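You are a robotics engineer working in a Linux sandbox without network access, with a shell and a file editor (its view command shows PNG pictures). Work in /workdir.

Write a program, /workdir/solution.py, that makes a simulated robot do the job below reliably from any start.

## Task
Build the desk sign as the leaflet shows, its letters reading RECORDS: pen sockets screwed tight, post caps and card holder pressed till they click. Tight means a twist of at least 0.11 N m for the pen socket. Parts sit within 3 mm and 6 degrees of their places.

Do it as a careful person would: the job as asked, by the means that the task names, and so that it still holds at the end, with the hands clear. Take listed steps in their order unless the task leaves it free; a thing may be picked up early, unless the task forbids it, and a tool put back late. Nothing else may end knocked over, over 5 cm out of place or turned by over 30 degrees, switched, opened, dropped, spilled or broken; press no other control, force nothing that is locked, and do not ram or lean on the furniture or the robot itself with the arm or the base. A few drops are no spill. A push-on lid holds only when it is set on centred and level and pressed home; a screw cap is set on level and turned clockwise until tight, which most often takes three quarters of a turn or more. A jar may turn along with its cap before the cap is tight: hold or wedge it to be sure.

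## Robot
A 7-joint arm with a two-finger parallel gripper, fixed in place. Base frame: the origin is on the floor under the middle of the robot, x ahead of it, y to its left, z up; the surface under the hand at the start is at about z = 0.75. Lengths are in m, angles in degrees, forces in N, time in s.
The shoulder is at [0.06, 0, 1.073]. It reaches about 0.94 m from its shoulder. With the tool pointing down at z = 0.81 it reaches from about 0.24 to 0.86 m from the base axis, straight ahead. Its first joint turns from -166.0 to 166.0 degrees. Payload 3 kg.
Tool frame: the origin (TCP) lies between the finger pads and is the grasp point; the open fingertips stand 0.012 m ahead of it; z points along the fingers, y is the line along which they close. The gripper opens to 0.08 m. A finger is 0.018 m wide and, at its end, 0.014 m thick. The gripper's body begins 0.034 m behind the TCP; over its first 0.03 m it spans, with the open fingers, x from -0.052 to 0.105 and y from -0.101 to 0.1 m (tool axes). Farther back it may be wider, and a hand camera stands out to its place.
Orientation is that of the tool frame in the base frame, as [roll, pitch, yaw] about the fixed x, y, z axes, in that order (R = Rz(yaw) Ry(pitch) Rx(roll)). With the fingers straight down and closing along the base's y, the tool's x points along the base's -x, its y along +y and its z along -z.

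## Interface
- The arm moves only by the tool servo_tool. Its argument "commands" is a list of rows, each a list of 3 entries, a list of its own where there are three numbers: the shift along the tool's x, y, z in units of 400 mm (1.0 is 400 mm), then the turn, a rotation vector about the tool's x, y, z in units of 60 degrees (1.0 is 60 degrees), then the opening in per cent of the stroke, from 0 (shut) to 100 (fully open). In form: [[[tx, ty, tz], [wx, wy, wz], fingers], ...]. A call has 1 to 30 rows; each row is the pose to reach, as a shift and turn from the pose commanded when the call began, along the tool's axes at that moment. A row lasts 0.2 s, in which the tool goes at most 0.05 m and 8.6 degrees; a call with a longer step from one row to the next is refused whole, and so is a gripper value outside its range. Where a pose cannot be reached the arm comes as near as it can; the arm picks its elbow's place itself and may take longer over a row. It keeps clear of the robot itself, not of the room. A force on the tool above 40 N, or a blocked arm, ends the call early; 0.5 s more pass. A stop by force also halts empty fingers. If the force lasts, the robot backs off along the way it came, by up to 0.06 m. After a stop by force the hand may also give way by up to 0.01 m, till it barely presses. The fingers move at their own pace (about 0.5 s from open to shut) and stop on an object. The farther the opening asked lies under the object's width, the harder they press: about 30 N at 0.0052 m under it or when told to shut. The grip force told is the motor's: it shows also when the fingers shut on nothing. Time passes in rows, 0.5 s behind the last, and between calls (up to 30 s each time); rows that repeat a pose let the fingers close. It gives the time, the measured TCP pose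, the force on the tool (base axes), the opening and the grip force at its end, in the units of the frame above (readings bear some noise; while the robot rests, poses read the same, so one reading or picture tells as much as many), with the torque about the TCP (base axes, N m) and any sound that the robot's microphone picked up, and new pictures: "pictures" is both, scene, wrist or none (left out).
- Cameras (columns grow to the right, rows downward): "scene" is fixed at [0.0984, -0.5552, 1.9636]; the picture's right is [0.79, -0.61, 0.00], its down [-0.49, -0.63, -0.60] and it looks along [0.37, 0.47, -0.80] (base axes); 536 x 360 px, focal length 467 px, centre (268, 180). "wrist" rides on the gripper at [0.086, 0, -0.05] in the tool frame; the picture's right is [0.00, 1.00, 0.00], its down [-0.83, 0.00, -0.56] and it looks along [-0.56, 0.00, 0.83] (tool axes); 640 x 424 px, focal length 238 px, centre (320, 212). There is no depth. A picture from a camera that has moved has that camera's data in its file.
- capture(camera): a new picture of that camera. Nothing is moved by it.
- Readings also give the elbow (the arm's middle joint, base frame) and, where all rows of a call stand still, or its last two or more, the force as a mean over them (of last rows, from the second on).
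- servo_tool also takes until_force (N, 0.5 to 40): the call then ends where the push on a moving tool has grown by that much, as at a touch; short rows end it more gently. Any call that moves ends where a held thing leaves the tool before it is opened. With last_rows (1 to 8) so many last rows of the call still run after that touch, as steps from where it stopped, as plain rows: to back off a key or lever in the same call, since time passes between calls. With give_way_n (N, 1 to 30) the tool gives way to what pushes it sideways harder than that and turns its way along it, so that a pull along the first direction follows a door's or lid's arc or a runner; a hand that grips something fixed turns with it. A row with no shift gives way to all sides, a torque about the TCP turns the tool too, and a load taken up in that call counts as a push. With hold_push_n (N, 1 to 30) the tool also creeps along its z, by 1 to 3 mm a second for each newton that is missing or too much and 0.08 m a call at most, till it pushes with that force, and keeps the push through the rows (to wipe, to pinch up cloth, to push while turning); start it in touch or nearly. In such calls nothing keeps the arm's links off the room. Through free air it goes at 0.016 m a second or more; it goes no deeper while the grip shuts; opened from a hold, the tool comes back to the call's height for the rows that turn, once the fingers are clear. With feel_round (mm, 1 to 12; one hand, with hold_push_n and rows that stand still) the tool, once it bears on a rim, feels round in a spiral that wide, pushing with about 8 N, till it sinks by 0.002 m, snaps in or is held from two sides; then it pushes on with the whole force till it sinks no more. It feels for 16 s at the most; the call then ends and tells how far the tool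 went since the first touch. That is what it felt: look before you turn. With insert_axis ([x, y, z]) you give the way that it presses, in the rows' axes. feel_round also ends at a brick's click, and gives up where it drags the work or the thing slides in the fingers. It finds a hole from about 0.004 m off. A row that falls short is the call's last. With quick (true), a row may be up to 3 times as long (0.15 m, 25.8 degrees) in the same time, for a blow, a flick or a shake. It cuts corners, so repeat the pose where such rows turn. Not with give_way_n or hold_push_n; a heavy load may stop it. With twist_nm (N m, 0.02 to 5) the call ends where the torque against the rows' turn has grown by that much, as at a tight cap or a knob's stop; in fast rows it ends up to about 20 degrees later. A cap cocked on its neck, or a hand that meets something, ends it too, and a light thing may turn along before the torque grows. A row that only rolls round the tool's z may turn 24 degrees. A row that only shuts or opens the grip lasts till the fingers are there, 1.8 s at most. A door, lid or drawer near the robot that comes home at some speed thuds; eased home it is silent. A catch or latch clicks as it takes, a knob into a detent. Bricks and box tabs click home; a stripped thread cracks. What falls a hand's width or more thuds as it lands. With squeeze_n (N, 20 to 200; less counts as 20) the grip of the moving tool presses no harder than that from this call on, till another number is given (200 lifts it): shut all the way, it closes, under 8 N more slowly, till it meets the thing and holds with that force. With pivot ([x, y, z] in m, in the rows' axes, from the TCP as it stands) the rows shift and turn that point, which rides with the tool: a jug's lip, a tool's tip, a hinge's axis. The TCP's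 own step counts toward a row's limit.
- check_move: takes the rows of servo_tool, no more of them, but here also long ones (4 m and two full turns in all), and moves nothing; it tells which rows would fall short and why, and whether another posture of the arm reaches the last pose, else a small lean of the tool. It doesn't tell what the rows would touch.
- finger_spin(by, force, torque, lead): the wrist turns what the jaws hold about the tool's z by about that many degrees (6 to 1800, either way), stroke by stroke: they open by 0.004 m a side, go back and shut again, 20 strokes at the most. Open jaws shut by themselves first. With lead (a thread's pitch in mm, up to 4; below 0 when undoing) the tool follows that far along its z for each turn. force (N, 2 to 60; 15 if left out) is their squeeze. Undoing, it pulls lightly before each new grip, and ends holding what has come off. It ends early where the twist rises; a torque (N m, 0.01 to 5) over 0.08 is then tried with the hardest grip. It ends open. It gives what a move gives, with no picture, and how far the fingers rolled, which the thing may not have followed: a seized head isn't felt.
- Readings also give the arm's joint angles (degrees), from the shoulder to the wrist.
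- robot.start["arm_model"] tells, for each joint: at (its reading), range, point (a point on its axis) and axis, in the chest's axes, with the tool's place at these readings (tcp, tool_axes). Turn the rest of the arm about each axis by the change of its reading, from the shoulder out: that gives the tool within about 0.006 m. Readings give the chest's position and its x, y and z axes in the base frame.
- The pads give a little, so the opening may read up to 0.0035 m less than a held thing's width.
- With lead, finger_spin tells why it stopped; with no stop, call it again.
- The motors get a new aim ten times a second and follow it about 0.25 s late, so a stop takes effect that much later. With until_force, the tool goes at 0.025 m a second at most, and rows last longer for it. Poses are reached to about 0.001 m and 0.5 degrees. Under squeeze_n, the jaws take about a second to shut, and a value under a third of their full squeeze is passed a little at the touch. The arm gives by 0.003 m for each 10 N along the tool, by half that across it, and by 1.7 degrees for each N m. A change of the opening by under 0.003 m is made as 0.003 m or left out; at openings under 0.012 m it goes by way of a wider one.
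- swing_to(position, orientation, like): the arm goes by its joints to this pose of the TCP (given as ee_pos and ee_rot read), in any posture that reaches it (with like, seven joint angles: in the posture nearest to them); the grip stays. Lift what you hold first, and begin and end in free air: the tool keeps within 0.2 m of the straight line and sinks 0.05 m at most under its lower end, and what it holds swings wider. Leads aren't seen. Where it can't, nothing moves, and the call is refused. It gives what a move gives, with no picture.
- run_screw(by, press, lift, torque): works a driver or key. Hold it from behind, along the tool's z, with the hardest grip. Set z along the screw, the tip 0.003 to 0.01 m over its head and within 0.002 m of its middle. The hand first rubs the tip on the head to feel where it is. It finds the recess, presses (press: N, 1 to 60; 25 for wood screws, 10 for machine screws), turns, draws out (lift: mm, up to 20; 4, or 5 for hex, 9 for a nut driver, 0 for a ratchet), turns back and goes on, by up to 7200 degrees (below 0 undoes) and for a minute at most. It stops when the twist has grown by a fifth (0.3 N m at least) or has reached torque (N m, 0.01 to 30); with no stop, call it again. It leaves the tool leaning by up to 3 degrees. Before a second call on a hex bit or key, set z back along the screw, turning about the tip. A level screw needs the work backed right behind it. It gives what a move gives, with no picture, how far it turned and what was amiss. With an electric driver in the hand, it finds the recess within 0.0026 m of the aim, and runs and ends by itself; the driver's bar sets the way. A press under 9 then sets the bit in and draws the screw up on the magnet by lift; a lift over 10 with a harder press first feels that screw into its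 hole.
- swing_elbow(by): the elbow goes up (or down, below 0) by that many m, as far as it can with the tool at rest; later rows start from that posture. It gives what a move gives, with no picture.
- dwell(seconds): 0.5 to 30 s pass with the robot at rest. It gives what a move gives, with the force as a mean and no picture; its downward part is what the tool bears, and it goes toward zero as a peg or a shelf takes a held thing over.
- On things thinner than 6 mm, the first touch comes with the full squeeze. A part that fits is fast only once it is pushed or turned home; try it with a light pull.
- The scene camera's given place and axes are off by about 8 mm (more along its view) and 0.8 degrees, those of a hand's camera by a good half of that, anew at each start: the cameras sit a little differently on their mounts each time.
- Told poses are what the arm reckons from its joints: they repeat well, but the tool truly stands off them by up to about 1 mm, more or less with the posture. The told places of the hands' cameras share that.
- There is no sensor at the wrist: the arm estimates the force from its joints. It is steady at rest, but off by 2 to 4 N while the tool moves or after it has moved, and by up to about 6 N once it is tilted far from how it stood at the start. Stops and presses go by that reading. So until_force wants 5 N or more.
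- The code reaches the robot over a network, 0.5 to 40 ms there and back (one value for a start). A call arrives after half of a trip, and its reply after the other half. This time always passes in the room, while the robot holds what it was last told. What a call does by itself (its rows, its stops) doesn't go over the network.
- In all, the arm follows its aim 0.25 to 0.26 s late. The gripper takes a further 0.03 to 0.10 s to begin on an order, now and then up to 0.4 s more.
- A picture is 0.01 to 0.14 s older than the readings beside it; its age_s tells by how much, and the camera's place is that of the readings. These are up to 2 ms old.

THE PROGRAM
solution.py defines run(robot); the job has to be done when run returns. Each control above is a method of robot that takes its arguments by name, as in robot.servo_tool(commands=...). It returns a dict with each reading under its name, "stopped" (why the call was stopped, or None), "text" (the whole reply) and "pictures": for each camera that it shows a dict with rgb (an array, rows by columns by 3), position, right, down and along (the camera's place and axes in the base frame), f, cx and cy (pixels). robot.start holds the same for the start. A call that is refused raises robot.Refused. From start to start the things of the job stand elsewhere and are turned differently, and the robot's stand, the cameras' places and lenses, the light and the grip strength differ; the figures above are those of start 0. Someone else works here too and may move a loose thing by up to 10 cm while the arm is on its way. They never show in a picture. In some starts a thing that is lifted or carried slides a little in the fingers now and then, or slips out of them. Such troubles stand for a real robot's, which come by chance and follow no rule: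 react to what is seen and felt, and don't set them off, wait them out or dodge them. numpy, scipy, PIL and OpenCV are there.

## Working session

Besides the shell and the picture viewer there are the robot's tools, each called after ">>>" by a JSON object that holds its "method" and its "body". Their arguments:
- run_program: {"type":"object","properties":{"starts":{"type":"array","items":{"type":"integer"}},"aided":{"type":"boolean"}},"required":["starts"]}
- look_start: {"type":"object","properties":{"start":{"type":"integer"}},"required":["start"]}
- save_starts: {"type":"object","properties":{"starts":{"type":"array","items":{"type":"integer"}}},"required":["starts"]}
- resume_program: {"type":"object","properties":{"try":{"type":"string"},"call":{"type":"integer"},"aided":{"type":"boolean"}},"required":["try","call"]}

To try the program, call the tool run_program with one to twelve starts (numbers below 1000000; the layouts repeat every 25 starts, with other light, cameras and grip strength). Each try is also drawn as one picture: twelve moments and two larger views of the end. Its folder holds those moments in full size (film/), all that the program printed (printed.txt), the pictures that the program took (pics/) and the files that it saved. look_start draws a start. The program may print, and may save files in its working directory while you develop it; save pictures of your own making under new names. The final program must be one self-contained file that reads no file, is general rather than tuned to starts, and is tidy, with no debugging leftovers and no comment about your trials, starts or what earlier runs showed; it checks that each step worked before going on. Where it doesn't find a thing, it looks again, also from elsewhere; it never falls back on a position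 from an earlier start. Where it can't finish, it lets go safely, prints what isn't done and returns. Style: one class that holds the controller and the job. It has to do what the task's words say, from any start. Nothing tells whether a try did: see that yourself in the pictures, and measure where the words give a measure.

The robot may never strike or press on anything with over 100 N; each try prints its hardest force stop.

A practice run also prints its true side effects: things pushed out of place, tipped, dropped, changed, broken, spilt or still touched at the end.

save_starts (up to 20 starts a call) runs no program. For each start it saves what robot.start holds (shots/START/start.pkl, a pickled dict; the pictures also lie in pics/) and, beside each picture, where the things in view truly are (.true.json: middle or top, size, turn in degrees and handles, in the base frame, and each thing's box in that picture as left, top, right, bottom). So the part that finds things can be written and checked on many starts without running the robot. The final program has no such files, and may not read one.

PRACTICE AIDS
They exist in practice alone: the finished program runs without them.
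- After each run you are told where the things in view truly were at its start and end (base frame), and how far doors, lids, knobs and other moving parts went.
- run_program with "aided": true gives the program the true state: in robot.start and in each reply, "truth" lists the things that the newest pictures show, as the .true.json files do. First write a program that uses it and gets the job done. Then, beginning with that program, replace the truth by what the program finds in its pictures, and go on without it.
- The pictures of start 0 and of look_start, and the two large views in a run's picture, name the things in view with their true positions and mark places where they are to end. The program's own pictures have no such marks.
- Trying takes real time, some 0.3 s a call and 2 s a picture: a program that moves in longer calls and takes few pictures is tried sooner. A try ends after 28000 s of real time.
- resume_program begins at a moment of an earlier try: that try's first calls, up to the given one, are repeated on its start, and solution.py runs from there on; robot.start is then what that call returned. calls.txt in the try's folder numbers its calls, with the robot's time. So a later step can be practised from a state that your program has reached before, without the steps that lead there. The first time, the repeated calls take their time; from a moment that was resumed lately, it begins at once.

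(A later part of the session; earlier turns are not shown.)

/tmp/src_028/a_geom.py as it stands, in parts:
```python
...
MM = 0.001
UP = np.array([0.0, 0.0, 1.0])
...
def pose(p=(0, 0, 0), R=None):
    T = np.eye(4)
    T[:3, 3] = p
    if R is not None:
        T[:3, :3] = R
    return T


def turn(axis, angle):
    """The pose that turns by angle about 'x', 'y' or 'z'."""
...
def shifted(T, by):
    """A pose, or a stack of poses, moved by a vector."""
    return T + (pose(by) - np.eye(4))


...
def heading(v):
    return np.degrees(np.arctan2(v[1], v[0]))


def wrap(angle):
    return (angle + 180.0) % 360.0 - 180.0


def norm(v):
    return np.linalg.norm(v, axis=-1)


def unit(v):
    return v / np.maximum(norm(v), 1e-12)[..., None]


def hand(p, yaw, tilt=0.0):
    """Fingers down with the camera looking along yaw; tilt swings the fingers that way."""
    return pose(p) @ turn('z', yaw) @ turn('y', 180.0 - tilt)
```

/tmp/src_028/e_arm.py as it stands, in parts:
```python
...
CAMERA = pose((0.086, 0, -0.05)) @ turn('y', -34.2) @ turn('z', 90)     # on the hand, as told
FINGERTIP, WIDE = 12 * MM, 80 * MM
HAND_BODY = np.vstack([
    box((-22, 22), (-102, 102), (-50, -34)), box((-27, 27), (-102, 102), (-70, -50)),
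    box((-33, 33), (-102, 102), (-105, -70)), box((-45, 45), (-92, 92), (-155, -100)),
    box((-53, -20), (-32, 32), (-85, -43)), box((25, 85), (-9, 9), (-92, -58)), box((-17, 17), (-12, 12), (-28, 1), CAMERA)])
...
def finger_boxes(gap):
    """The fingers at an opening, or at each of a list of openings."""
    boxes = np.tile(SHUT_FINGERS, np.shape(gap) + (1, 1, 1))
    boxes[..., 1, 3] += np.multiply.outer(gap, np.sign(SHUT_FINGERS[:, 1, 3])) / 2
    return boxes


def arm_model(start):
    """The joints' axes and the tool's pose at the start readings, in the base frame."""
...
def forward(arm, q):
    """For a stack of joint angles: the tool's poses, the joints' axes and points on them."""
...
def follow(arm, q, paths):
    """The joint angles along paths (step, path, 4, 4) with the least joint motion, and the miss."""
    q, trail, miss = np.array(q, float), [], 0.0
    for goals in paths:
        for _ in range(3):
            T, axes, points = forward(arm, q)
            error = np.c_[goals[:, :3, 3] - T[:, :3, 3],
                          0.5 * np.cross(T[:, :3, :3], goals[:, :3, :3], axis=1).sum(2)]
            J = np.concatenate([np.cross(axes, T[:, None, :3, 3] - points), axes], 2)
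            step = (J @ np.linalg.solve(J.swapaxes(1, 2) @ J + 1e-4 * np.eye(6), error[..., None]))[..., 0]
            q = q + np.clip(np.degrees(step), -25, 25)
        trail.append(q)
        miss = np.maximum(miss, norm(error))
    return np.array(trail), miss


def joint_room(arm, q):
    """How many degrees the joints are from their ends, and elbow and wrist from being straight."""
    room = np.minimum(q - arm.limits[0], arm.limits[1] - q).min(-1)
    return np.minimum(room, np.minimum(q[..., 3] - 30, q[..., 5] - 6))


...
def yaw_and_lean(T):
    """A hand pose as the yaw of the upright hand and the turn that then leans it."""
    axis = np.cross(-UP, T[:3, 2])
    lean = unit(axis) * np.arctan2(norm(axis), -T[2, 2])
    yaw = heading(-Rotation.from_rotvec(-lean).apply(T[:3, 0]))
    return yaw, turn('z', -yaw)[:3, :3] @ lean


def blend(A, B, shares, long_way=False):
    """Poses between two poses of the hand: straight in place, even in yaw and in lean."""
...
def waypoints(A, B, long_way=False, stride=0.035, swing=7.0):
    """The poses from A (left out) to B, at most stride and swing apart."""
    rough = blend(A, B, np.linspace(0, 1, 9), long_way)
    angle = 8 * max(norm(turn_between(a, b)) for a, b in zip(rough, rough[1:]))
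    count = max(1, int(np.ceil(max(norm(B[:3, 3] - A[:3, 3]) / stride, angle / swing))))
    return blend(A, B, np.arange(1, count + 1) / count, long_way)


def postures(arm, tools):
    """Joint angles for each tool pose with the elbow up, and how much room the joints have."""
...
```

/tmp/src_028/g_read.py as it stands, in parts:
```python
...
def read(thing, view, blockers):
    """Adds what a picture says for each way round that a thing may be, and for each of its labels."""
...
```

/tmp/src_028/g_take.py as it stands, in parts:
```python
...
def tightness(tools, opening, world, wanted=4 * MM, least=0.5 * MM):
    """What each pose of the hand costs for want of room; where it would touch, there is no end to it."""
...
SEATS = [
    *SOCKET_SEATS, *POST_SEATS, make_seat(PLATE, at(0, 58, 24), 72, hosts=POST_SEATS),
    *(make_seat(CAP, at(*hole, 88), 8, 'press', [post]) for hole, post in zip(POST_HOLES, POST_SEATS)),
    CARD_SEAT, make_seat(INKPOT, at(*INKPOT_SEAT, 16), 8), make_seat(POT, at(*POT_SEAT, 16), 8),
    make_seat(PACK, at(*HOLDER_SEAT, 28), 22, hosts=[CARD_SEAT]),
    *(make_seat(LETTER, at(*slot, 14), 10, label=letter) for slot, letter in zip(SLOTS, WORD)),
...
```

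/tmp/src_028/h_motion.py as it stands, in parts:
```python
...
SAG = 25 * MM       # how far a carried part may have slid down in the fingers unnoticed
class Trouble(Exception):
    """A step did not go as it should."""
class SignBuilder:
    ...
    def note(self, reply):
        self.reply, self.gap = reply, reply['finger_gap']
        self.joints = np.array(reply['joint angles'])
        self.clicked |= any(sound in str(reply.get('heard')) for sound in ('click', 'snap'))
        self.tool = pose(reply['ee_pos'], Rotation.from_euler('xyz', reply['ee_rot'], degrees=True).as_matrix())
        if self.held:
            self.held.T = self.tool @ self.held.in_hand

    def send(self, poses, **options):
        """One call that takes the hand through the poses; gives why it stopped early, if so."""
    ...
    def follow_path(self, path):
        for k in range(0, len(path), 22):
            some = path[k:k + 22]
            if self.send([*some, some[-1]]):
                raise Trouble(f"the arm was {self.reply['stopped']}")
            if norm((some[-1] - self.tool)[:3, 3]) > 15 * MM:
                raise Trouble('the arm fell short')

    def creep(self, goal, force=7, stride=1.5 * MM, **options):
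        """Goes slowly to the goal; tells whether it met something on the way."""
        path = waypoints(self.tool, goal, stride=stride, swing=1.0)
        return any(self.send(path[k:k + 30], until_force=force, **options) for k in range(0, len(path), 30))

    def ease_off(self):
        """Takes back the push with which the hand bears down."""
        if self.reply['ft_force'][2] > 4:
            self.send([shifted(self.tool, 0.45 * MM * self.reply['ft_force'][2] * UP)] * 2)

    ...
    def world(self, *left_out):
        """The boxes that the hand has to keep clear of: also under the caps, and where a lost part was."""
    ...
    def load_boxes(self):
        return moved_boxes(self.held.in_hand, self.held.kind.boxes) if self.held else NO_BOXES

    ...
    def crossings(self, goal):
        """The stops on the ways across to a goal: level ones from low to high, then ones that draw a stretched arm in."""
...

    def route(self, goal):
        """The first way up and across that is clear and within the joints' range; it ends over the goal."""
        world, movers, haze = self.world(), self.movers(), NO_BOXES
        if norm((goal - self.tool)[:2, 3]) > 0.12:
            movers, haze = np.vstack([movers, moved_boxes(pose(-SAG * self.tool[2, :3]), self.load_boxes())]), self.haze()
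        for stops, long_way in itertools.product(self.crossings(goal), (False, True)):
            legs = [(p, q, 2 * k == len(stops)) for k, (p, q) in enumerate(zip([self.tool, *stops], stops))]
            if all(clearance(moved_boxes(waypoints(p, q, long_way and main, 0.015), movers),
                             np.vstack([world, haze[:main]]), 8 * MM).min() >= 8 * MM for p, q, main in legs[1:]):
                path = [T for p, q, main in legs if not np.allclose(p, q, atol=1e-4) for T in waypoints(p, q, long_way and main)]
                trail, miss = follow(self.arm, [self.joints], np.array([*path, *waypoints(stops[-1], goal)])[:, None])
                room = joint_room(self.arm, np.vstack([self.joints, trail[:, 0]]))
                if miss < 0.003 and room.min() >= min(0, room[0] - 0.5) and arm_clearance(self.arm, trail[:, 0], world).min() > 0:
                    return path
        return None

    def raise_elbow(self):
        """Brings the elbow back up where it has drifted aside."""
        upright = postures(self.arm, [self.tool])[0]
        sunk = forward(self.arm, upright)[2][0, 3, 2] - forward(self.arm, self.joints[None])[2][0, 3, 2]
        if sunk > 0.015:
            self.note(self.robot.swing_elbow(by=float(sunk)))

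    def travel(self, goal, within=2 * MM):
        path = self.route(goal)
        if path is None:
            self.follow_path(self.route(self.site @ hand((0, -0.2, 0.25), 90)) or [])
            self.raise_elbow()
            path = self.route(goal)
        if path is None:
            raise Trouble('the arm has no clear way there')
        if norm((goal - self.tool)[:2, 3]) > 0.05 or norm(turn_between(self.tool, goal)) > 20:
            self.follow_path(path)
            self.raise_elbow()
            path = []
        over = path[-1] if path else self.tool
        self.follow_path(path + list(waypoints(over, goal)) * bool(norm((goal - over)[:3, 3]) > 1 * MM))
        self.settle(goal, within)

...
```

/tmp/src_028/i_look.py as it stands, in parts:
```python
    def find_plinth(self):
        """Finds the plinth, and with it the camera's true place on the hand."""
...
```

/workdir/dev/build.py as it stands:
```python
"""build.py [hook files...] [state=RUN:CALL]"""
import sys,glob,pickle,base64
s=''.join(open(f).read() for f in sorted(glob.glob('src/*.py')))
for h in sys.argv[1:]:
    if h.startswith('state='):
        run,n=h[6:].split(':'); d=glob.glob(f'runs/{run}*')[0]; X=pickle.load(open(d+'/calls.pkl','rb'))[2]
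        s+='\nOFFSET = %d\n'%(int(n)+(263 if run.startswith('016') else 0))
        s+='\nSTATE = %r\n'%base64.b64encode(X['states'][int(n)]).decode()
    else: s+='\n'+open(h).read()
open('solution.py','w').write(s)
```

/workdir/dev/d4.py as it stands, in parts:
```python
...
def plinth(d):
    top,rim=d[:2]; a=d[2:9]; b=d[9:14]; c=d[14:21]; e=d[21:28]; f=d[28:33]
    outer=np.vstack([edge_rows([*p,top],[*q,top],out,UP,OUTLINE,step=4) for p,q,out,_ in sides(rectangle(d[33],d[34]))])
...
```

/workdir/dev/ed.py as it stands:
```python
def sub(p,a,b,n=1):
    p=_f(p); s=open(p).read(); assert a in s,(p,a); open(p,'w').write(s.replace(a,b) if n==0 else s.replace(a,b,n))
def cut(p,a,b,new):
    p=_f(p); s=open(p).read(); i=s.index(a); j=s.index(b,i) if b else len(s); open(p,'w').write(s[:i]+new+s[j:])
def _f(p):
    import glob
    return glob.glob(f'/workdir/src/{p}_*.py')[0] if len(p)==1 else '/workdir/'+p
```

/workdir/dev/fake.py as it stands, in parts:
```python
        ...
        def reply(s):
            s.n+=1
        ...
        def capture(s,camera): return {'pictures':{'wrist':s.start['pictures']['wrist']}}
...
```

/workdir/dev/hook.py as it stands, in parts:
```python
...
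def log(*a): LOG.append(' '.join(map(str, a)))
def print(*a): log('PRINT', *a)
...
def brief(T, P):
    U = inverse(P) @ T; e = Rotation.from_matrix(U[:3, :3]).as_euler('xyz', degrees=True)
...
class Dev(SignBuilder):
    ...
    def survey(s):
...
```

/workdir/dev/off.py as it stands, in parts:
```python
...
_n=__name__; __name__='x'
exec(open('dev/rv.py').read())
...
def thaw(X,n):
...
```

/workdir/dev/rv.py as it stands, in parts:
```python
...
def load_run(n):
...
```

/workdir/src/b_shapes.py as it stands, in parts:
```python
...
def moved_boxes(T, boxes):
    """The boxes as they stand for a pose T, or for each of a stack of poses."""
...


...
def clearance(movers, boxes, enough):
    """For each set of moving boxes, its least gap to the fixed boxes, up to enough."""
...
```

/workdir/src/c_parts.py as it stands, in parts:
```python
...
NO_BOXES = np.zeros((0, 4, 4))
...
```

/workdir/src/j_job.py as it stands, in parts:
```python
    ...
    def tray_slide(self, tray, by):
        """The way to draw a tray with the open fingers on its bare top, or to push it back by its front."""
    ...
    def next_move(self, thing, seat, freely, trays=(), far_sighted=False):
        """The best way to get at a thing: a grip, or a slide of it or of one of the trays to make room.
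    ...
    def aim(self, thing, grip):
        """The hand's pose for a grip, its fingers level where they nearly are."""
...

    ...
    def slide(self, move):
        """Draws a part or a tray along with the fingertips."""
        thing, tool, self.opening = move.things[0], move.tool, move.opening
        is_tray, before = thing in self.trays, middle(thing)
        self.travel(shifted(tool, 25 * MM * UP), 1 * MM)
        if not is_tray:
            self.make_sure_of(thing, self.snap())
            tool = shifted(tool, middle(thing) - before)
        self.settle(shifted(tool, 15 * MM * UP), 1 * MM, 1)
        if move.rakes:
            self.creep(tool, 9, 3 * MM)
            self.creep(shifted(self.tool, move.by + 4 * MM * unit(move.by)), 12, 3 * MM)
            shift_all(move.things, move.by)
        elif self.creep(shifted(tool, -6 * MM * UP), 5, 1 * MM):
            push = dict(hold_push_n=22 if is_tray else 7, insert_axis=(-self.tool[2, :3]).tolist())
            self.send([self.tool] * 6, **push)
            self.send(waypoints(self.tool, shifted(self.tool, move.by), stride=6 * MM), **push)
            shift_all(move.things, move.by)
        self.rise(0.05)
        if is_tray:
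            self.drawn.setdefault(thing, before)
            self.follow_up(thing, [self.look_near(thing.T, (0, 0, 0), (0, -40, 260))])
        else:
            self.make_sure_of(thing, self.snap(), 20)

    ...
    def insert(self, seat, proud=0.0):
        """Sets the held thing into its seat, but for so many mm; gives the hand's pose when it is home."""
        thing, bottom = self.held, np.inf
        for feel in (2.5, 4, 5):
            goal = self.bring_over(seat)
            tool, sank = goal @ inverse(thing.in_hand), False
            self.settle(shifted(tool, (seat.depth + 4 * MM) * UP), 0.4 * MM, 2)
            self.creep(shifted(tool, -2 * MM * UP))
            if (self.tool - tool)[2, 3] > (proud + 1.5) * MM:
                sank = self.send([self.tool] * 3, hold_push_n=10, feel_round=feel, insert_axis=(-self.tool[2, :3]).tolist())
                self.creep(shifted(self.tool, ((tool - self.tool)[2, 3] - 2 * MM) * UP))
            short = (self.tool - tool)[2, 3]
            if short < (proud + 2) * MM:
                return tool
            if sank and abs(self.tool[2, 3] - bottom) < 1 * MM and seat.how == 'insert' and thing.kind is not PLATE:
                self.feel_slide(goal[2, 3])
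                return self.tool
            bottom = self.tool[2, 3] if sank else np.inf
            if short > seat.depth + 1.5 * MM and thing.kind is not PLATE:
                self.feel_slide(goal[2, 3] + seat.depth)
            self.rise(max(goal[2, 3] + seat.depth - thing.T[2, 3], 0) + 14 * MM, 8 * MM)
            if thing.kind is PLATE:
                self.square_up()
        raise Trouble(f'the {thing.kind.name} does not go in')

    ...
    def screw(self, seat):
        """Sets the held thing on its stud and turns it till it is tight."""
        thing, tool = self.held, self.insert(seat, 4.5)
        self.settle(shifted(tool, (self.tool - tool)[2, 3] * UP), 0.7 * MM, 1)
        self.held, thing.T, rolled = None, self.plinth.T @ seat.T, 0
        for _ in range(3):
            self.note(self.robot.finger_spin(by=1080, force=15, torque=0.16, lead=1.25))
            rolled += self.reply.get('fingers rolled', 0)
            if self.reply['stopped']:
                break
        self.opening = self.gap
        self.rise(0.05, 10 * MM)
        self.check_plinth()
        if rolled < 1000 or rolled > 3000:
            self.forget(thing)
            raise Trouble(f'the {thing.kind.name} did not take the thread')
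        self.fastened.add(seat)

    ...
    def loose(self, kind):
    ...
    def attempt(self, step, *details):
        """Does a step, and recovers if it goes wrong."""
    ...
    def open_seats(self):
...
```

```bash
cd /workdir && cat > dev/t49.py <<'EOF'
exec(open('dev/off.py').read())
for r,k,n in (('028_start71',441,444),('028_start71',446,448),('028_start52',62,65),('028_start52',67,71),('028_start52',85,88)):
    s,c,X=load_run(r); B=thaw(X,k); seat=B.open_seats()[0]; U=[t for t in X['trace'] if t[0]==n][0][2]
    t=min(B.loose(seat.kind),key=lambda t:norm((t.T-U)[:3,3]))
    g=B.next_move(t,seat,True,B.trays); W=B.world(t)
    for T in (t.T,U):
        t.T=T; tool=B.aim(t,g)
        f=clearance(moved_boxes(tool[None],finger_boxes(g.opening)),W,.01)[0]; b=clearance(moved_boxes(tool[None],HAND_BODY),W,.02)[0]
        print(r,n,brief(tool,B.site),'tight',tightness(tool[None],g.opening,W,least=-1.5*MM),'fingers %.1f body %.1f'%(f/MM,b/MM),np.round(postures(B.arm,[tool])[0][0]),postures(B.arm,[tool])[1], len(g.in_the_way))
EOF
OMP_NUM_THREADS=1 python dev/t49.py | cut -c1-220; grep -n "def clearance" -A28 src/b_shapes.py
```

```text
028_start71 444 (-314.7 148.1 33.6 | -180.0 15.0 -6.2) tight [0.14466271] fingers 5.2 body 12.1 [ 22.  72.   7.  49.   8.  52. -65.] [18.91136921] 0
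028_start71 444 (-320.4 148.6 33.6 | 180.0 15.0 173.5) tight [0.] fingers 5.2 body 20.0 [ 36.  77.  -9.  33.  -1.  77. 128.] [-99.] 0
028_start71 448 (-314.3 147.8 41.6 | -180.0 15.0 -6.5) tight [0.04418671] fingers 10.0 body 13.4 [ 21.  70.   8.  50.   7.  52. -64.] [20.31724957] 0
028_start71 448 (-314.2 148.0 41.6 | -180.0 15.0 -6.3) tight [0.03732291] fingers 10.0 body 13.6 [ 24.  96.   7.   3.   7.  74. -62.] [-26.71546414] 0
028_start52 65 (298.2 145.8 22.1 | -164.5 -14.5 20.1) tight [2.54425792] fingers 0.8 body 20.0 [ -33.   80.    3.   39.    2.   40. -147.] [9.22824015] 0
028_start52 65 (297.4 147.1 22.1 | -164.5 -14.5 19.6) tight [2.54426479] fingers 0.8 body 20.0 [ -32.   93.    3.   15.    2.   51. -146.] [-14.87805197] 0
028_start52 71 (315.6 156.8 22.2 | 175.1 31.6 -144.0) tight [1.31820986] fingers 4.4 body 6.4 [-28.  82.  -7.  41.  -4.  27.  28.] [10.73833093] 0
028_start52 71 (317.1 156.7 22.2 | 175.1 31.6 -144.8) tight [1.14431505] fingers 4.4 body 7.0 [-30.  96.  -7.  14.  -3.  39.  28.] [-16.0313143] 0
028_start52 88 (297.8 146.1 22.1 | -164.5 -14.5 19.3) tight [2.54427617] fingers 0.8 body 20.0 [ -33.   80.    3.   39.    2.   40. -146.] [9.38561617] 0
028_start52 88 (297.6 147.1 22.1 | -164.5 -14.5 19.8) tight [2.54426387] fingers 0.8 body 20.0 [ -32.   93.    3.   15.    2.   51. -146.] [-14.70778278] 0
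142:def clearance(movers, boxes, enough):
143-    """For each set of moving boxes, its least gap to the fixed boxes, up to enough."""
144-    gaps = np.full(len(movers), float(enough))
145-    rough = point_gaps(movers[..., :3, 3], boxes) - norm(movers[..., 3, :3])[..., None]
146-    which, own, other = np.nonzero(rough < enough)
147-    for k in range(0, len(which), 20000):
148-        some = slice(k, k + 20000)
149-        np.minimum.at(gaps, which[some], box_gaps(movers[which[some], own[some]], boxes[other[some]]))
150-    return gaps
151-
```

```bash
cd /workdir && python - <<'EOF'
exec(open('dev/ed.py').read())
sub('e','''            q = q + np.clip(np.degrees(step), -25, 25)
''','''            q = q + np.degrees(step) / np.maximum(np.abs(step).max(1, keepdims=True) / np.radians(25), 1)
            q[:, 3] = np.maximum(q[:, 3], STRAIGHT)
''')
sub('e','''FINGERTIP, WIDE = 12 * MM, 80 * MM
''','''FINGERTIP, WIDE = 12 * MM, 80 * MM
STRAIGHT = 30       # the elbow's angle at which the arm is all but stretched
''')
sub('e','q[..., 3] - 30,','q[..., 3] - STRAIGHT,')
EOF
cat > dev/t50.py <<'EOF'
exec(open('dev/off.py').read())
s,c,X=load_run('028_start71'); arm=arm_model(s); rng=np.random.default_rng(0)
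T=np.array([hand([r*np.cos(a)+.06,r*np.sin(a),z],y,t)@turn('x',u) for r,a,z,y,t,u in rng.uniform([.3,-1,.77,-180,-45,-15],[.9,1,1.0,180,45,15],(1500,6))])
q,room=postures(arm,T)
ref=np.full(len(T),-99.)
seeds=[];paths=[]
for t in T:
    b=heading(t[:3,3]-arm.points[0]); yaw=b+np.clip(wrap(yaw_and_lean(t)[0]-b-45),-160,160)+45; q0=np.array([b,25,0,120,0,35,b-yaw]); seeds.append(q0); paths.append(blend(forward(arm,q0[None])[0][0],t,np.r_[np.linspace(0,1,40),1,1]))
P=np.array(paths).swapaxes(0,1); q1=follow(arm,seeds,P[:-1])[0][-1]; (q1,),m=follow(arm,q1,P[-1:]); q1=wrap(q1-arm.limits.mean(0))+arm.limits.mean(0); ref=np.where(m<.002,joint_room(arm,q1),-99)
print('ref ok',(ref>4).sum(),'ours ok',(room>4).sum(),'missed',((ref>6)&(room<4)).sum(),'extra',((ref<1)&(room>4)).sum())
k=np.flatnonzero((ref>6)&(room<4))[:6]; print(np.c_[q[k],room[k],q1[k]].round())
EOF
python dev/t50.py; cp src/e_arm.py /tmp/e_new.py; cp /tmp/src_028/e_arm.py src/; python dev/t50.py | head -1; cp /tmp/e_new.py src/e_arm.py;  OMP_NUM_THREADS=1 python dev/t49.py | cut -c100-220
```

```text
ref ok 913 ours ok 914 missed 4 extra 7
[[  22.   64.    2.   95.   -0.  -65. -154.  -99.   26.   65.   -3.   47.
    -3.   38. -147.]
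 [-110.   27.   55.  160.   22.    7. -117.    1.  -80.   17.   33.  156.
    61.   17. -146.]
 [  26.   47.    4.   90.   26.  -18. -187.  -99.   30.   58.  -12.   58.
   -11.   26. -147.]
 [  33.  -22.  -46.  170.   63.    6.  -88.   -0.  -25.  -15.   15.  167.
    83.   23. -101.]]
ref ok 913 ours ok 893 missed 23 extra 7
  8.  48.   7.  53. -64.] [17.98722051] 0
 -9.  30.  -3. 102. 127.] [-99.] 0
   8.  50.   7.  53. -64.] [20.21811017] 0
   8.  50.   7.  53. -64.] [20.04193832] 0
3.   80.    3.   39.    2.   40. -147.] [9.22514779] 0
3.   80.    3.   38.    2.   41. -146.] [8.38233395] 0
.  80.   3.  38.   2.  41.  34.] [8.35927283] 0
.  81.   2.  37.   2.  41.  35.] [7.15590252] 0
3.   80.    2.   39.    2.   40. -146.] [9.38441125] 0
3.   80.    3.   38.    2.   41. -146.] [8.21206833] 0
```

```bash
cd /workdir && python - <<'EOF'
exec(open('dev/ed.py').read())
cut('h','    def route(self, goal):','                path = [T for p, q, main in legs','''    def route(self, goal):
        """The first way up and across that is clear and within the joints' range; it ends over the goal."""
        world, movers, haze, sagged = self.world(), self.movers(), NO_BOXES, NO_BOXES
        if norm((goal - self.tool)[:2, 3]) > 0.12:
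            haze, sagged = self.haze(), moved_boxes(pose(-SAG * self.tool[2, :3]), self.load_boxes())
        for stops, long_way in itertools.product(self.crossings(goal), (False, True)):
            legs = [(p, q, 2 * k == len(stops)) for k, (p, q) in enumerate(zip([self.tool, *stops], stops))]
            if all(clearance(moved_boxes(waypoints(p, q, long_way and main, 0.015), np.vstack([movers, sagged]) if main else movers),
                             np.vstack([world, haze]) if main else world, 8 * MM).min() >= 8 * MM for p, q, main in legs[1:]):
''')
cut('h','    def travel(self, goal, within=2 * MM):','''        if path is None:
            raise Trouble('the arm has no clear way''','''    def regroup(self):
        """Takes the hand to the front of the desk, and the arm into its usual posture if it has turned over."""
        if abs(self.joints[2]) > 90:
            shoulder = self.arm.points[0]
            high = hand(shoulder + 0.53 * unit((self.tool[:3, 3] - shoulder) * [1, 1, 0]), yaw_and_lean(self.tool)[0])
            self.follow_path(self.route(high) or [])
            if norm((high - self.tool)[:2, 3]) < 15 * MM:
                self.note(self.robot.swing_to(position=self.reply['ee_pos'], orientation=self.reply['ee_rot'],
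                                              like=postures(self.arm, [self.tool])[0][0].tolist()))
        self.follow_path(self.route(self.site @ hand((0, -0.2, 0.25), 90)) or [])
        self.raise_elbow()

    def travel(self, goal, within=2 * MM):
        path = self.route(goal)
        if path is None:
            self.regroup()
            path = self.route(goal)
''')
sub('j','''        self.held, thing.T, rolled = None''','''        self.send([self.tool] * 5, hold_push_n=3)
        self.held, thing.T, rolled = None''')
sub('j','''            self.creep(shifted(tool, -2 * MM * UP))
            if (self.tool''','''            self.creep(shifted(tool, -6 * MM * UP))
            if (self.tool''')
sub('j','''            if short < (proud + 2) * MM:
                return tool''','''            if -4.5 * MM < short < (proud + 2) * MM:
                return tool''')
sub('j','''            self.creep(shifted(self.tool, move.by + 4 * MM * unit(move.by)), 12, 3 * MM)
''','''            end = shifted(self.tool, move.by + 4 * MM * unit(move.by))
            for _ in range(12 if is_tray else 1):       # a tray may catch on the desk, and come free again
                left = norm((end - self.tool)[:3, 3])
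                if not self.creep(end, 12, (1.5 if is_tray else 3) * MM) or norm((end - self.tool)[:3, 3]) > left - 1 * MM:
                    break
''')
EOF
sed -n '/def route/,/def strains/p' src/h_motion.py; cat dev/smoke.py | head -70
```

```text
    def route(self, goal):
        """The first way up and across that is clear and within the joints' range; it ends over the goal."""
        world, movers, haze, sagged = self.world(), self.movers(), NO_BOXES, NO_BOXES
        if norm((goal - self.tool)[:2, 3]) > 0.12:
            haze, sagged = self.haze(), moved_boxes(pose(-SAG * self.tool[2, :3]), self.load_boxes())
        for stops, long_way in itertools.product(self.crossings(goal), (False, True)):
            legs = [(p, q, 2 * k == len(stops)) for k, (p, q) in enumerate(zip([self.tool, *stops], stops))]
            if all(clearance(moved_boxes(waypoints(p, q, long_way and main, 0.015), np.vstack([movers, sagged]) if main else movers),
                             np.vstack([world, haze]) if main else world, 8 * MM).min() >= 8 * MM for p, q, main in legs[1:]):
                path = [T for p, q, main in legs if not np.allclose(p, q, atol=1e-4) for T in waypoints(p, q, long_way and main)]
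                trail, miss = follow(self.arm, [self.joints], np.array([*path, *waypoints(stops[-1], goal)])[:, None])
                room = joint_room(self.arm, np.vstack([self.joints, trail[:, 0]]))
                if miss < 0.003 and room.min() >= min(0, room[0] - 0.5) and arm_clearance(self.arm, trail[:, 0], world).min() > 0:
                    return path
        return None

    def raise_elbow(self):
        """Brings the elbow back up where it has drifted aside."""
        upright = postures(self.arm, [self.tool])[0]
        sunk = forward(self.arm, upright)[2][0, 3, 2] - forward(self.arm, self.joints[None])[2][0, 3, 2]
        if sunk > 0.015:
            self.note(self.robot.swing_elbow(by=float(sunk)))

    def regroup(self):
        """Takes the hand to the front of the desk, and the arm into its usual posture if it has turned over."""
        if abs(self.joints[2]) > 90:
            shoulder = self.arm.points[0]
            high = hand(shoulder + 0.53 * unit((self.tool[:3, 3] - shoulder) * [1, 1, 0]), yaw_and_lean(self.tool)[0])
            self.follow_path(self.route(high) or [])
            if norm((high - self.tool)[:2, 3]) < 15 * MM:
                self.note(self.robot.swing_to(position=self.reply['ee_pos'], orientation=self.reply['ee_rot'],
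                                              like=postures(self.arm, [self.tool])[0][0].tolist()))
        self.follow_path(self.route(self.site @ hand((0, -0.2, 0.25), 90)) or [])
        self.raise_elbow()

    def travel(self, goal, within=2 * MM):
        path = self.route(goal)
        if path is None:
            self.regroup()
            path = self.route(goal)
        if path is None:
            raise Trouble('the arm has no clear way there')
        if norm((goal - self.tool)[:2, 3]) > 0.05 or norm(turn_between(self.tool, goal)) > 20:
            self.follow_path(path)
            self.raise_elbow()
            path = []
        over = path[-1] if path else self.tool
        self.follow_path(path + list(waypoints(over, goal)) * bool(norm((goal - over)[:3, 3]) > 1 * MM))
        self.settle(goal, within)

    def strains(self, tools, opening, world, others, *room):
"""smoke.py LAYOUT...: the whole job on a kinematic stand-in, with sight taken for granted."""
_n5=__name__; __name__='y'
exec(open('dev/t7.py').read()); __name__=_n5
real=dict(sighted=sighted,fit=fit,best_start=best_start); count=[0]
def sighted(shape,T,*a):
    count[0]+=1
    if count[0]%7==0: real['sighted'](shape,T,*a)
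    return T,.7+.2*(count[0]%5>0)+np.float64(0)
def fit(shape,T,*a,**k): return T,np.float64(.9)
def best_start(shape,poses,views,blockers,shifts,*a): return poses[len(poses)//2],real['best_start'](shape,poses[:1],views,blockers,shifts[:3],*a)[1]
def read(*a): pass
def turn_right_way(*a): return 9,False
class Smoke(Dev):
    def keep(s): pass
    def choose_letter(s,loose,seat): return s.last if s.last in loose else loose[0]
    def look_again(s,t): pass
    def seek(s,kind):
        for t in s.lost[::-1]:
            if s.missing(t.kind) and t not in s.things: s.things.append(t)
    def review(s,views): pass
    def take(s,t,g,label=None): s.robot.width=g.opening-PLAY if not g.rough else min(f.width for f in t.kind.faces); super().take(t,g,label)
    def slide(s,m): s.robot.width=0; super().slide(m)
    def creep(s,goal,force=7,*a,**k):
        if force==5: super().creep(shifted(goal,6*MM*UP),force,*a,**k); return True
        if force==6: super().creep(shifted(goal,12*MM*UP),force,*a,**k); return True
        return super().creep(goal,force,*a,**k)
for s in map(int,sys.argv[1:]):
    t0=time.time(); B=scene2(s); B.__class__=Smoke; R=make(M,s); R.arm=B.arm; R.q=B.joints; R.T=B.tool; R.calls=[]; R.width=0; R.rows=0; servo=R.servo_tool
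    def servo_tool(commands,**k):
        R.calls.append(0); R.rows+=len(commands)+2.5; r=servo(commands,**k); R.gap=r['finger_gap']=max(commands[-1][2]*WIDE/100,R.width if R.gap>=R.width-1e-4 else 0); r['ft_force']=[0,0,0]
        assert M.joint_room(R.arm,R.q)>-4,('JOINTS',np.round(R.q))
        if k.get('hold_push_n')==30: r['heard']='snap'
        return r
    def spin(**k): R.gap=.03; return {**R.reply(),'ft_force':[0,0,0],'fingers rolled':1400,'stopped':'tight'}
    def elbow(by): R.q=postures(R.arm,[R.T])[0][0]; return {**R.reply(),'ft_force':[0,0,0]}
    R.servo_tool,R.finger_spin,R.swing_elbow=servo_tool,spin,elbow; B.robot=R; B.reply={'ft_force':[0,0,0]}; LOG.clear()
    for t in B.things: t.evidence=t.evidence*0
    B.find_plinth=B.survey=lambda:None
    import builtins; print=lambda *a:log('PRINT',*a)
    try: B.run()
    except Exception: log('PRINT',traceback.format_exc()[-700:])
    print=builtins.print; open(f'/tmp/smoke{s}.txt','w').write('\n'.join(LOG))
    print(s,'%d takes %d slides, %.0f s moving, cpu %.0f:'%(sum('TAKE' in l for l in LOG),sum('SLIDE' in l for l in LOG),R.rows*.2,time.time()-t0),'; '.join(l[6:] for l in LOG if l.startswith('PRINT'))[-900:],flush=True)
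```

```bash
cd /workdir && cat > dev/x41.py <<'EOF'
def EXPERIMENT(B):
    B.find_plinth(); B.survey()
    def do(seat):
        for _ in range(6):
            if seat not in B.seated: B.attempt(B.work_on, seat)
    def truth(tag, name):
        T = B.robot.capture(camera='wrist')['truth']; pen = [t for t in T if name[:3] in t['name'] and 'desk pen' in t['name']]; so = [t for t in T if 'socket' in t['name']]
        if pen and so:
            d = min((np.array(pen[0]['centre']) - t['centre'] for t in so), key=norm)
            log('TRUTH', tag, name, 'tilt', pen[0]['tilt'], 'off', np.round(d @ B.site[:3, :3] * 1000, 1), 'est', brief(B.seated[seat].T, B.plinth.T @ seat.T) if seat in B.seated else None)
    for seat in SEATS[:2]: do(seat)
    plain = B.let_go
    def high():
        B.ease_off(); B.send([shifted(B.tool, 3 * MM * UP)] * 2); plain()
    for k in range(6):
        B.let_go = high if k % 2 else plain
        for seat in SEATS[-2:]:
            if seat in B.seated:
                thing = B.seated.pop(seat); B.last = thing
                vars(B).pop('let_go', 0); B.keep = lambda: None; B.let_go = high if k % 2 else plain
                B.attempt(B.handle, thing, seat)
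            else:
                B.keep = lambda: None
            do(seat); truth('AB'[k % 2] + str(k), seat.kind.name)
    B.let_go = plain
    for tray in B.trays[1:]:
        if tray not in B.drawn:
            move = B.tray_slide(tray, -0.12 * B.site[:3, 1])
            if np.isfinite(move.cost) and not move.in_the_way: B.attempt(B.slide, move)
    for tray in 2 * list(B.drawn): B.attempt(B.push_back, tray)
    high = hand(B.arm.points[0] + 0.53 * unit(B.site[:3, 3] * [1, 1, 0]), heading(B.site[:3, 1])); B.travel(high)
    q = B.joints + [150, 0, -150, 0, 0, 0, 0]
    try: B.note(B.robot.swing_to(position=B.reply['ee_pos'], orientation=B.reply['ee_rot'], like=q.tolist()))
    except Exception as e: log('refused', e)
    log('FLIPPED', B.joints); B.travel(B.site @ hand((0, -0.1, 0.25), 90)); log('NOW', B.joints)
    B.attempt(B.travel, B.site @ hand((-0.4, -0.1, 0.2), 90)); log('THEN', B.joints, brief(B.tool, B.site))
EOF
OMP_NUM_THREADS=1 python dev/smoke.py 5 11 21 | cut -c1-300; python - <<'EOF'
import os; os.chdir('/workdir')
_m=__name__; __name__='y'; exec(open('dev/t40.py').read())
s,c,X=load_run('028_start55'); B=thaw(X,619); p=B.route(B.site@hand((.08,-.009,.22),90)); print(p is not None and [brief(T,B.site) for T in p[:3]])
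EOF
python dev/build.py dev/hook.py dev/x41.py
```

```text
5 15 takes 0 slides, 630 s moving, cpu 9: the pen socket does not go in; the pen socket does not go in; the pen socket does not go in; the pen socket does not go in; the pen socket does not go in; the pen socket does not go in; the pen socket does not go in; the pen socket does not go in; the pen so
11 15 takes 0 slides, 862 s moving, cpu 11: the pen socket does not go in; the pen socket does not go in; the pen socket does not go in; the pen socket does not go in; the pen socket does not go in; the pen socket does not go in; the pen socket does not go in; the pen socket does not go in; the pen 
21 14 takes 2 slides, 651 s moving, cpu 16: the pen socket does not go in; the pen socket does not go in; the pen socket does not go in; the pen socket does not go in; the pen socket does not go in; the pen socket does not go in; the pen socket does not go in; the pen socket does not go in; the pen 
['(429.0 6.4 187.6 | -175.0 -3.2 -135.3)', '(429.0 6.4 207.6 | -175.0 -3.2 -135.3)', '(414.0 -15.9 226.1 | -176.0 -2.6 -135.3)']
```

```bash
cd /workdir && ls && ls dev src && wc -l src/*.py && cat dev/smoke.py
```

```text
dev
pics
runs
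shots
solution.py
src
start0
v
dev:
ba.py
base.py
build.py
c1.py
cache_things.py
cat.py
cl.py
clr.py
coarse.py
col.py
col2.py
crop.py
d2.py
d3.py
d4.py
d5.py
d6.py
d7.py
d8.py
d9.py
data.py
dims.py
ed.py
faces.py
fake.py
fin.py
handview.py
hook.py
iktest.py
lg.sh
meas.py
mont.py
o2.py
o3.py
off.py
orth.py
rv.py
savestate.py
se.py
smoke.py
stats.py
survey_job.py
t1.py
t10.py
t11.py
t12.py
t13.py
t14.py
t15.py
t16.py
t17.py
t18.py
t19.py
t2.py
t20.py
t21.py
t22.py
t23.py
t24.py
t25.py
t26.py
t27.py
t28.py
t29.py
t3.py
t30.py
t31.py
t32.py
t33.py
t34.py
t35.py
t36.py
t37.py
t4.py
t40.py
t41.py
t42.py
t43.py
t44.py
t45.py
t46.py
t47.py
t48.py
t49.py
t5.py
t50.py
t6.py
t7.py
t8.py
t9.py
tri.py
u1.py
u2.py
u3.py
u4.py
u5.py
u6.py
u7.py
u8.py
watch.py
x1.py
x2.py
x20.py
x21.py
x3.py
x40.py
x41.py

src:
a_geom.py
b_shapes.py
c_parts.py
d_vision.py
e_arm.py
f_find.py
g_read.py
g_take.py
h_motion.py
i_look.py
j_job.py
    93 src/a_geom.py
   151 src/b_shapes.py
   124 src/c_parts.py
   215 src/d_vision.py
   130 src/e_arm.py
   178 src/f_find.py
   122 src/g_read.py
   194 src/g_take.py
   237 src/h_motion.py
   234 src/i_look.py
   629 src/j_job.py
  2307 total
"""smoke.py LAYOUT...: the whole job on a kinematic stand-in, with sight taken for granted."""
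_n5=__name__; __name__='y'
exec(open('dev/t7.py').read()); __name__=_n5
real=dict(sighted=sighted,fit=fit,best_start=best_start); count=[0]
def sighted(shape,T,*a):
    count[0]+=1
    if count[0]%7==0: real['sighted'](shape,T,*a)
    return T,.7+.2*(count[0]%5>0)+np.float64(0)
def fit(shape,T,*a,**k): return T,np.float64(.9)
def best_start(shape,poses,views,blockers,shifts,*a): return poses[len(poses)//2],real['best_start'](shape,poses[:1],views,blockers,shifts[:3],*a)[1]
def read(*a): pass
def turn_right_way(*a): return 9,False
class Smoke(Dev):
    def keep(s): pass
    def choose_letter(s,loose,seat): return s.last if s.last in loose else loose[0]
    def look_again(s,t): pass
    def seek(s,kind):
        for t in s.lost[::-1]:
            if s.missing(t.kind) and t not in s.things: s.things.append(t)
    def review(s,views): pass
    def take(s,t,g,label=None): s.robot.width=g.opening-PLAY if not g.rough else min(f.width for f in t.kind.faces); super().take(t,g,label)
    def slide(s,m): s.robot.width=0; super().slide(m)
    def creep(s,goal,force=7,*a,**k):
        if force==5: super().creep(shifted(goal,6*MM*UP),force,*a,**k); return True
        if force==6: super().creep(shifted(goal,12*MM*UP),force,*a,**k); return True
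        return super().creep(goal,force,*a,**k)
for s in map(int,sys.argv[1:]):
    t0=time.time(); B=scene2(s); B.__class__=Smoke; R=make(M,s); R.arm=B.arm; R.q=B.joints; R.T=B.tool; R.calls=[]; R.width=0; R.rows=0; servo=R.servo_tool
    def servo_tool(commands,**k):
        R.calls.append(0); R.rows+=len(commands)+2.5; r=servo(commands,**k); R.gap=r['finger_gap']=max(commands[-1][2]*WIDE/100,R.width if R.gap>=R.width-1e-4 else 0); r['ft_force']=[0,0,0]
        assert M.joint_room(R.arm,R.q)>-4,('JOINTS',np.round(R.q))
        if k.get('hold_push_n')==30: r['heard']='snap'
        return r
    def spin(**k): R.gap=.03; return {**R.reply(),'ft_force':[0,0,0],'fingers rolled':1400,'stopped':'tight'}
    def elbow(by): R.q=postures(R.arm,[R.T])[0][0]; return {**R.reply(),'ft_force':[0,0,0]}
    R.servo_tool,R.finger_spin,R.swing_elbow=servo_tool,spin,elbow; B.robot=R; B.reply={'ft_force':[0,0,0]}; LOG.clear()
    for t in B.things: t.evidence=t.evidence*0
    B.find_plinth=B.survey=lambda:None
    import builtins; print=lambda *a:log('PRINT',*a)
    try: B.run()
    except Exception: log('PRINT',traceback.format_exc()[-700:])
    print=builtins.print; open(f'/tmp/smoke{s}.txt','w').write('\n'.join(LOG))
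    print(s,'%d takes %d slides, %.0f s moving, cpu %.0f:'%(sum('TAKE' in l for l in LOG),sum('SLIDE' in l for l in LOG),R.rows*.2,time.time()-t0),'; '.join(l[6:] for l in LOG if l.startswith('PRINT'))[-900:],flush=True)
```

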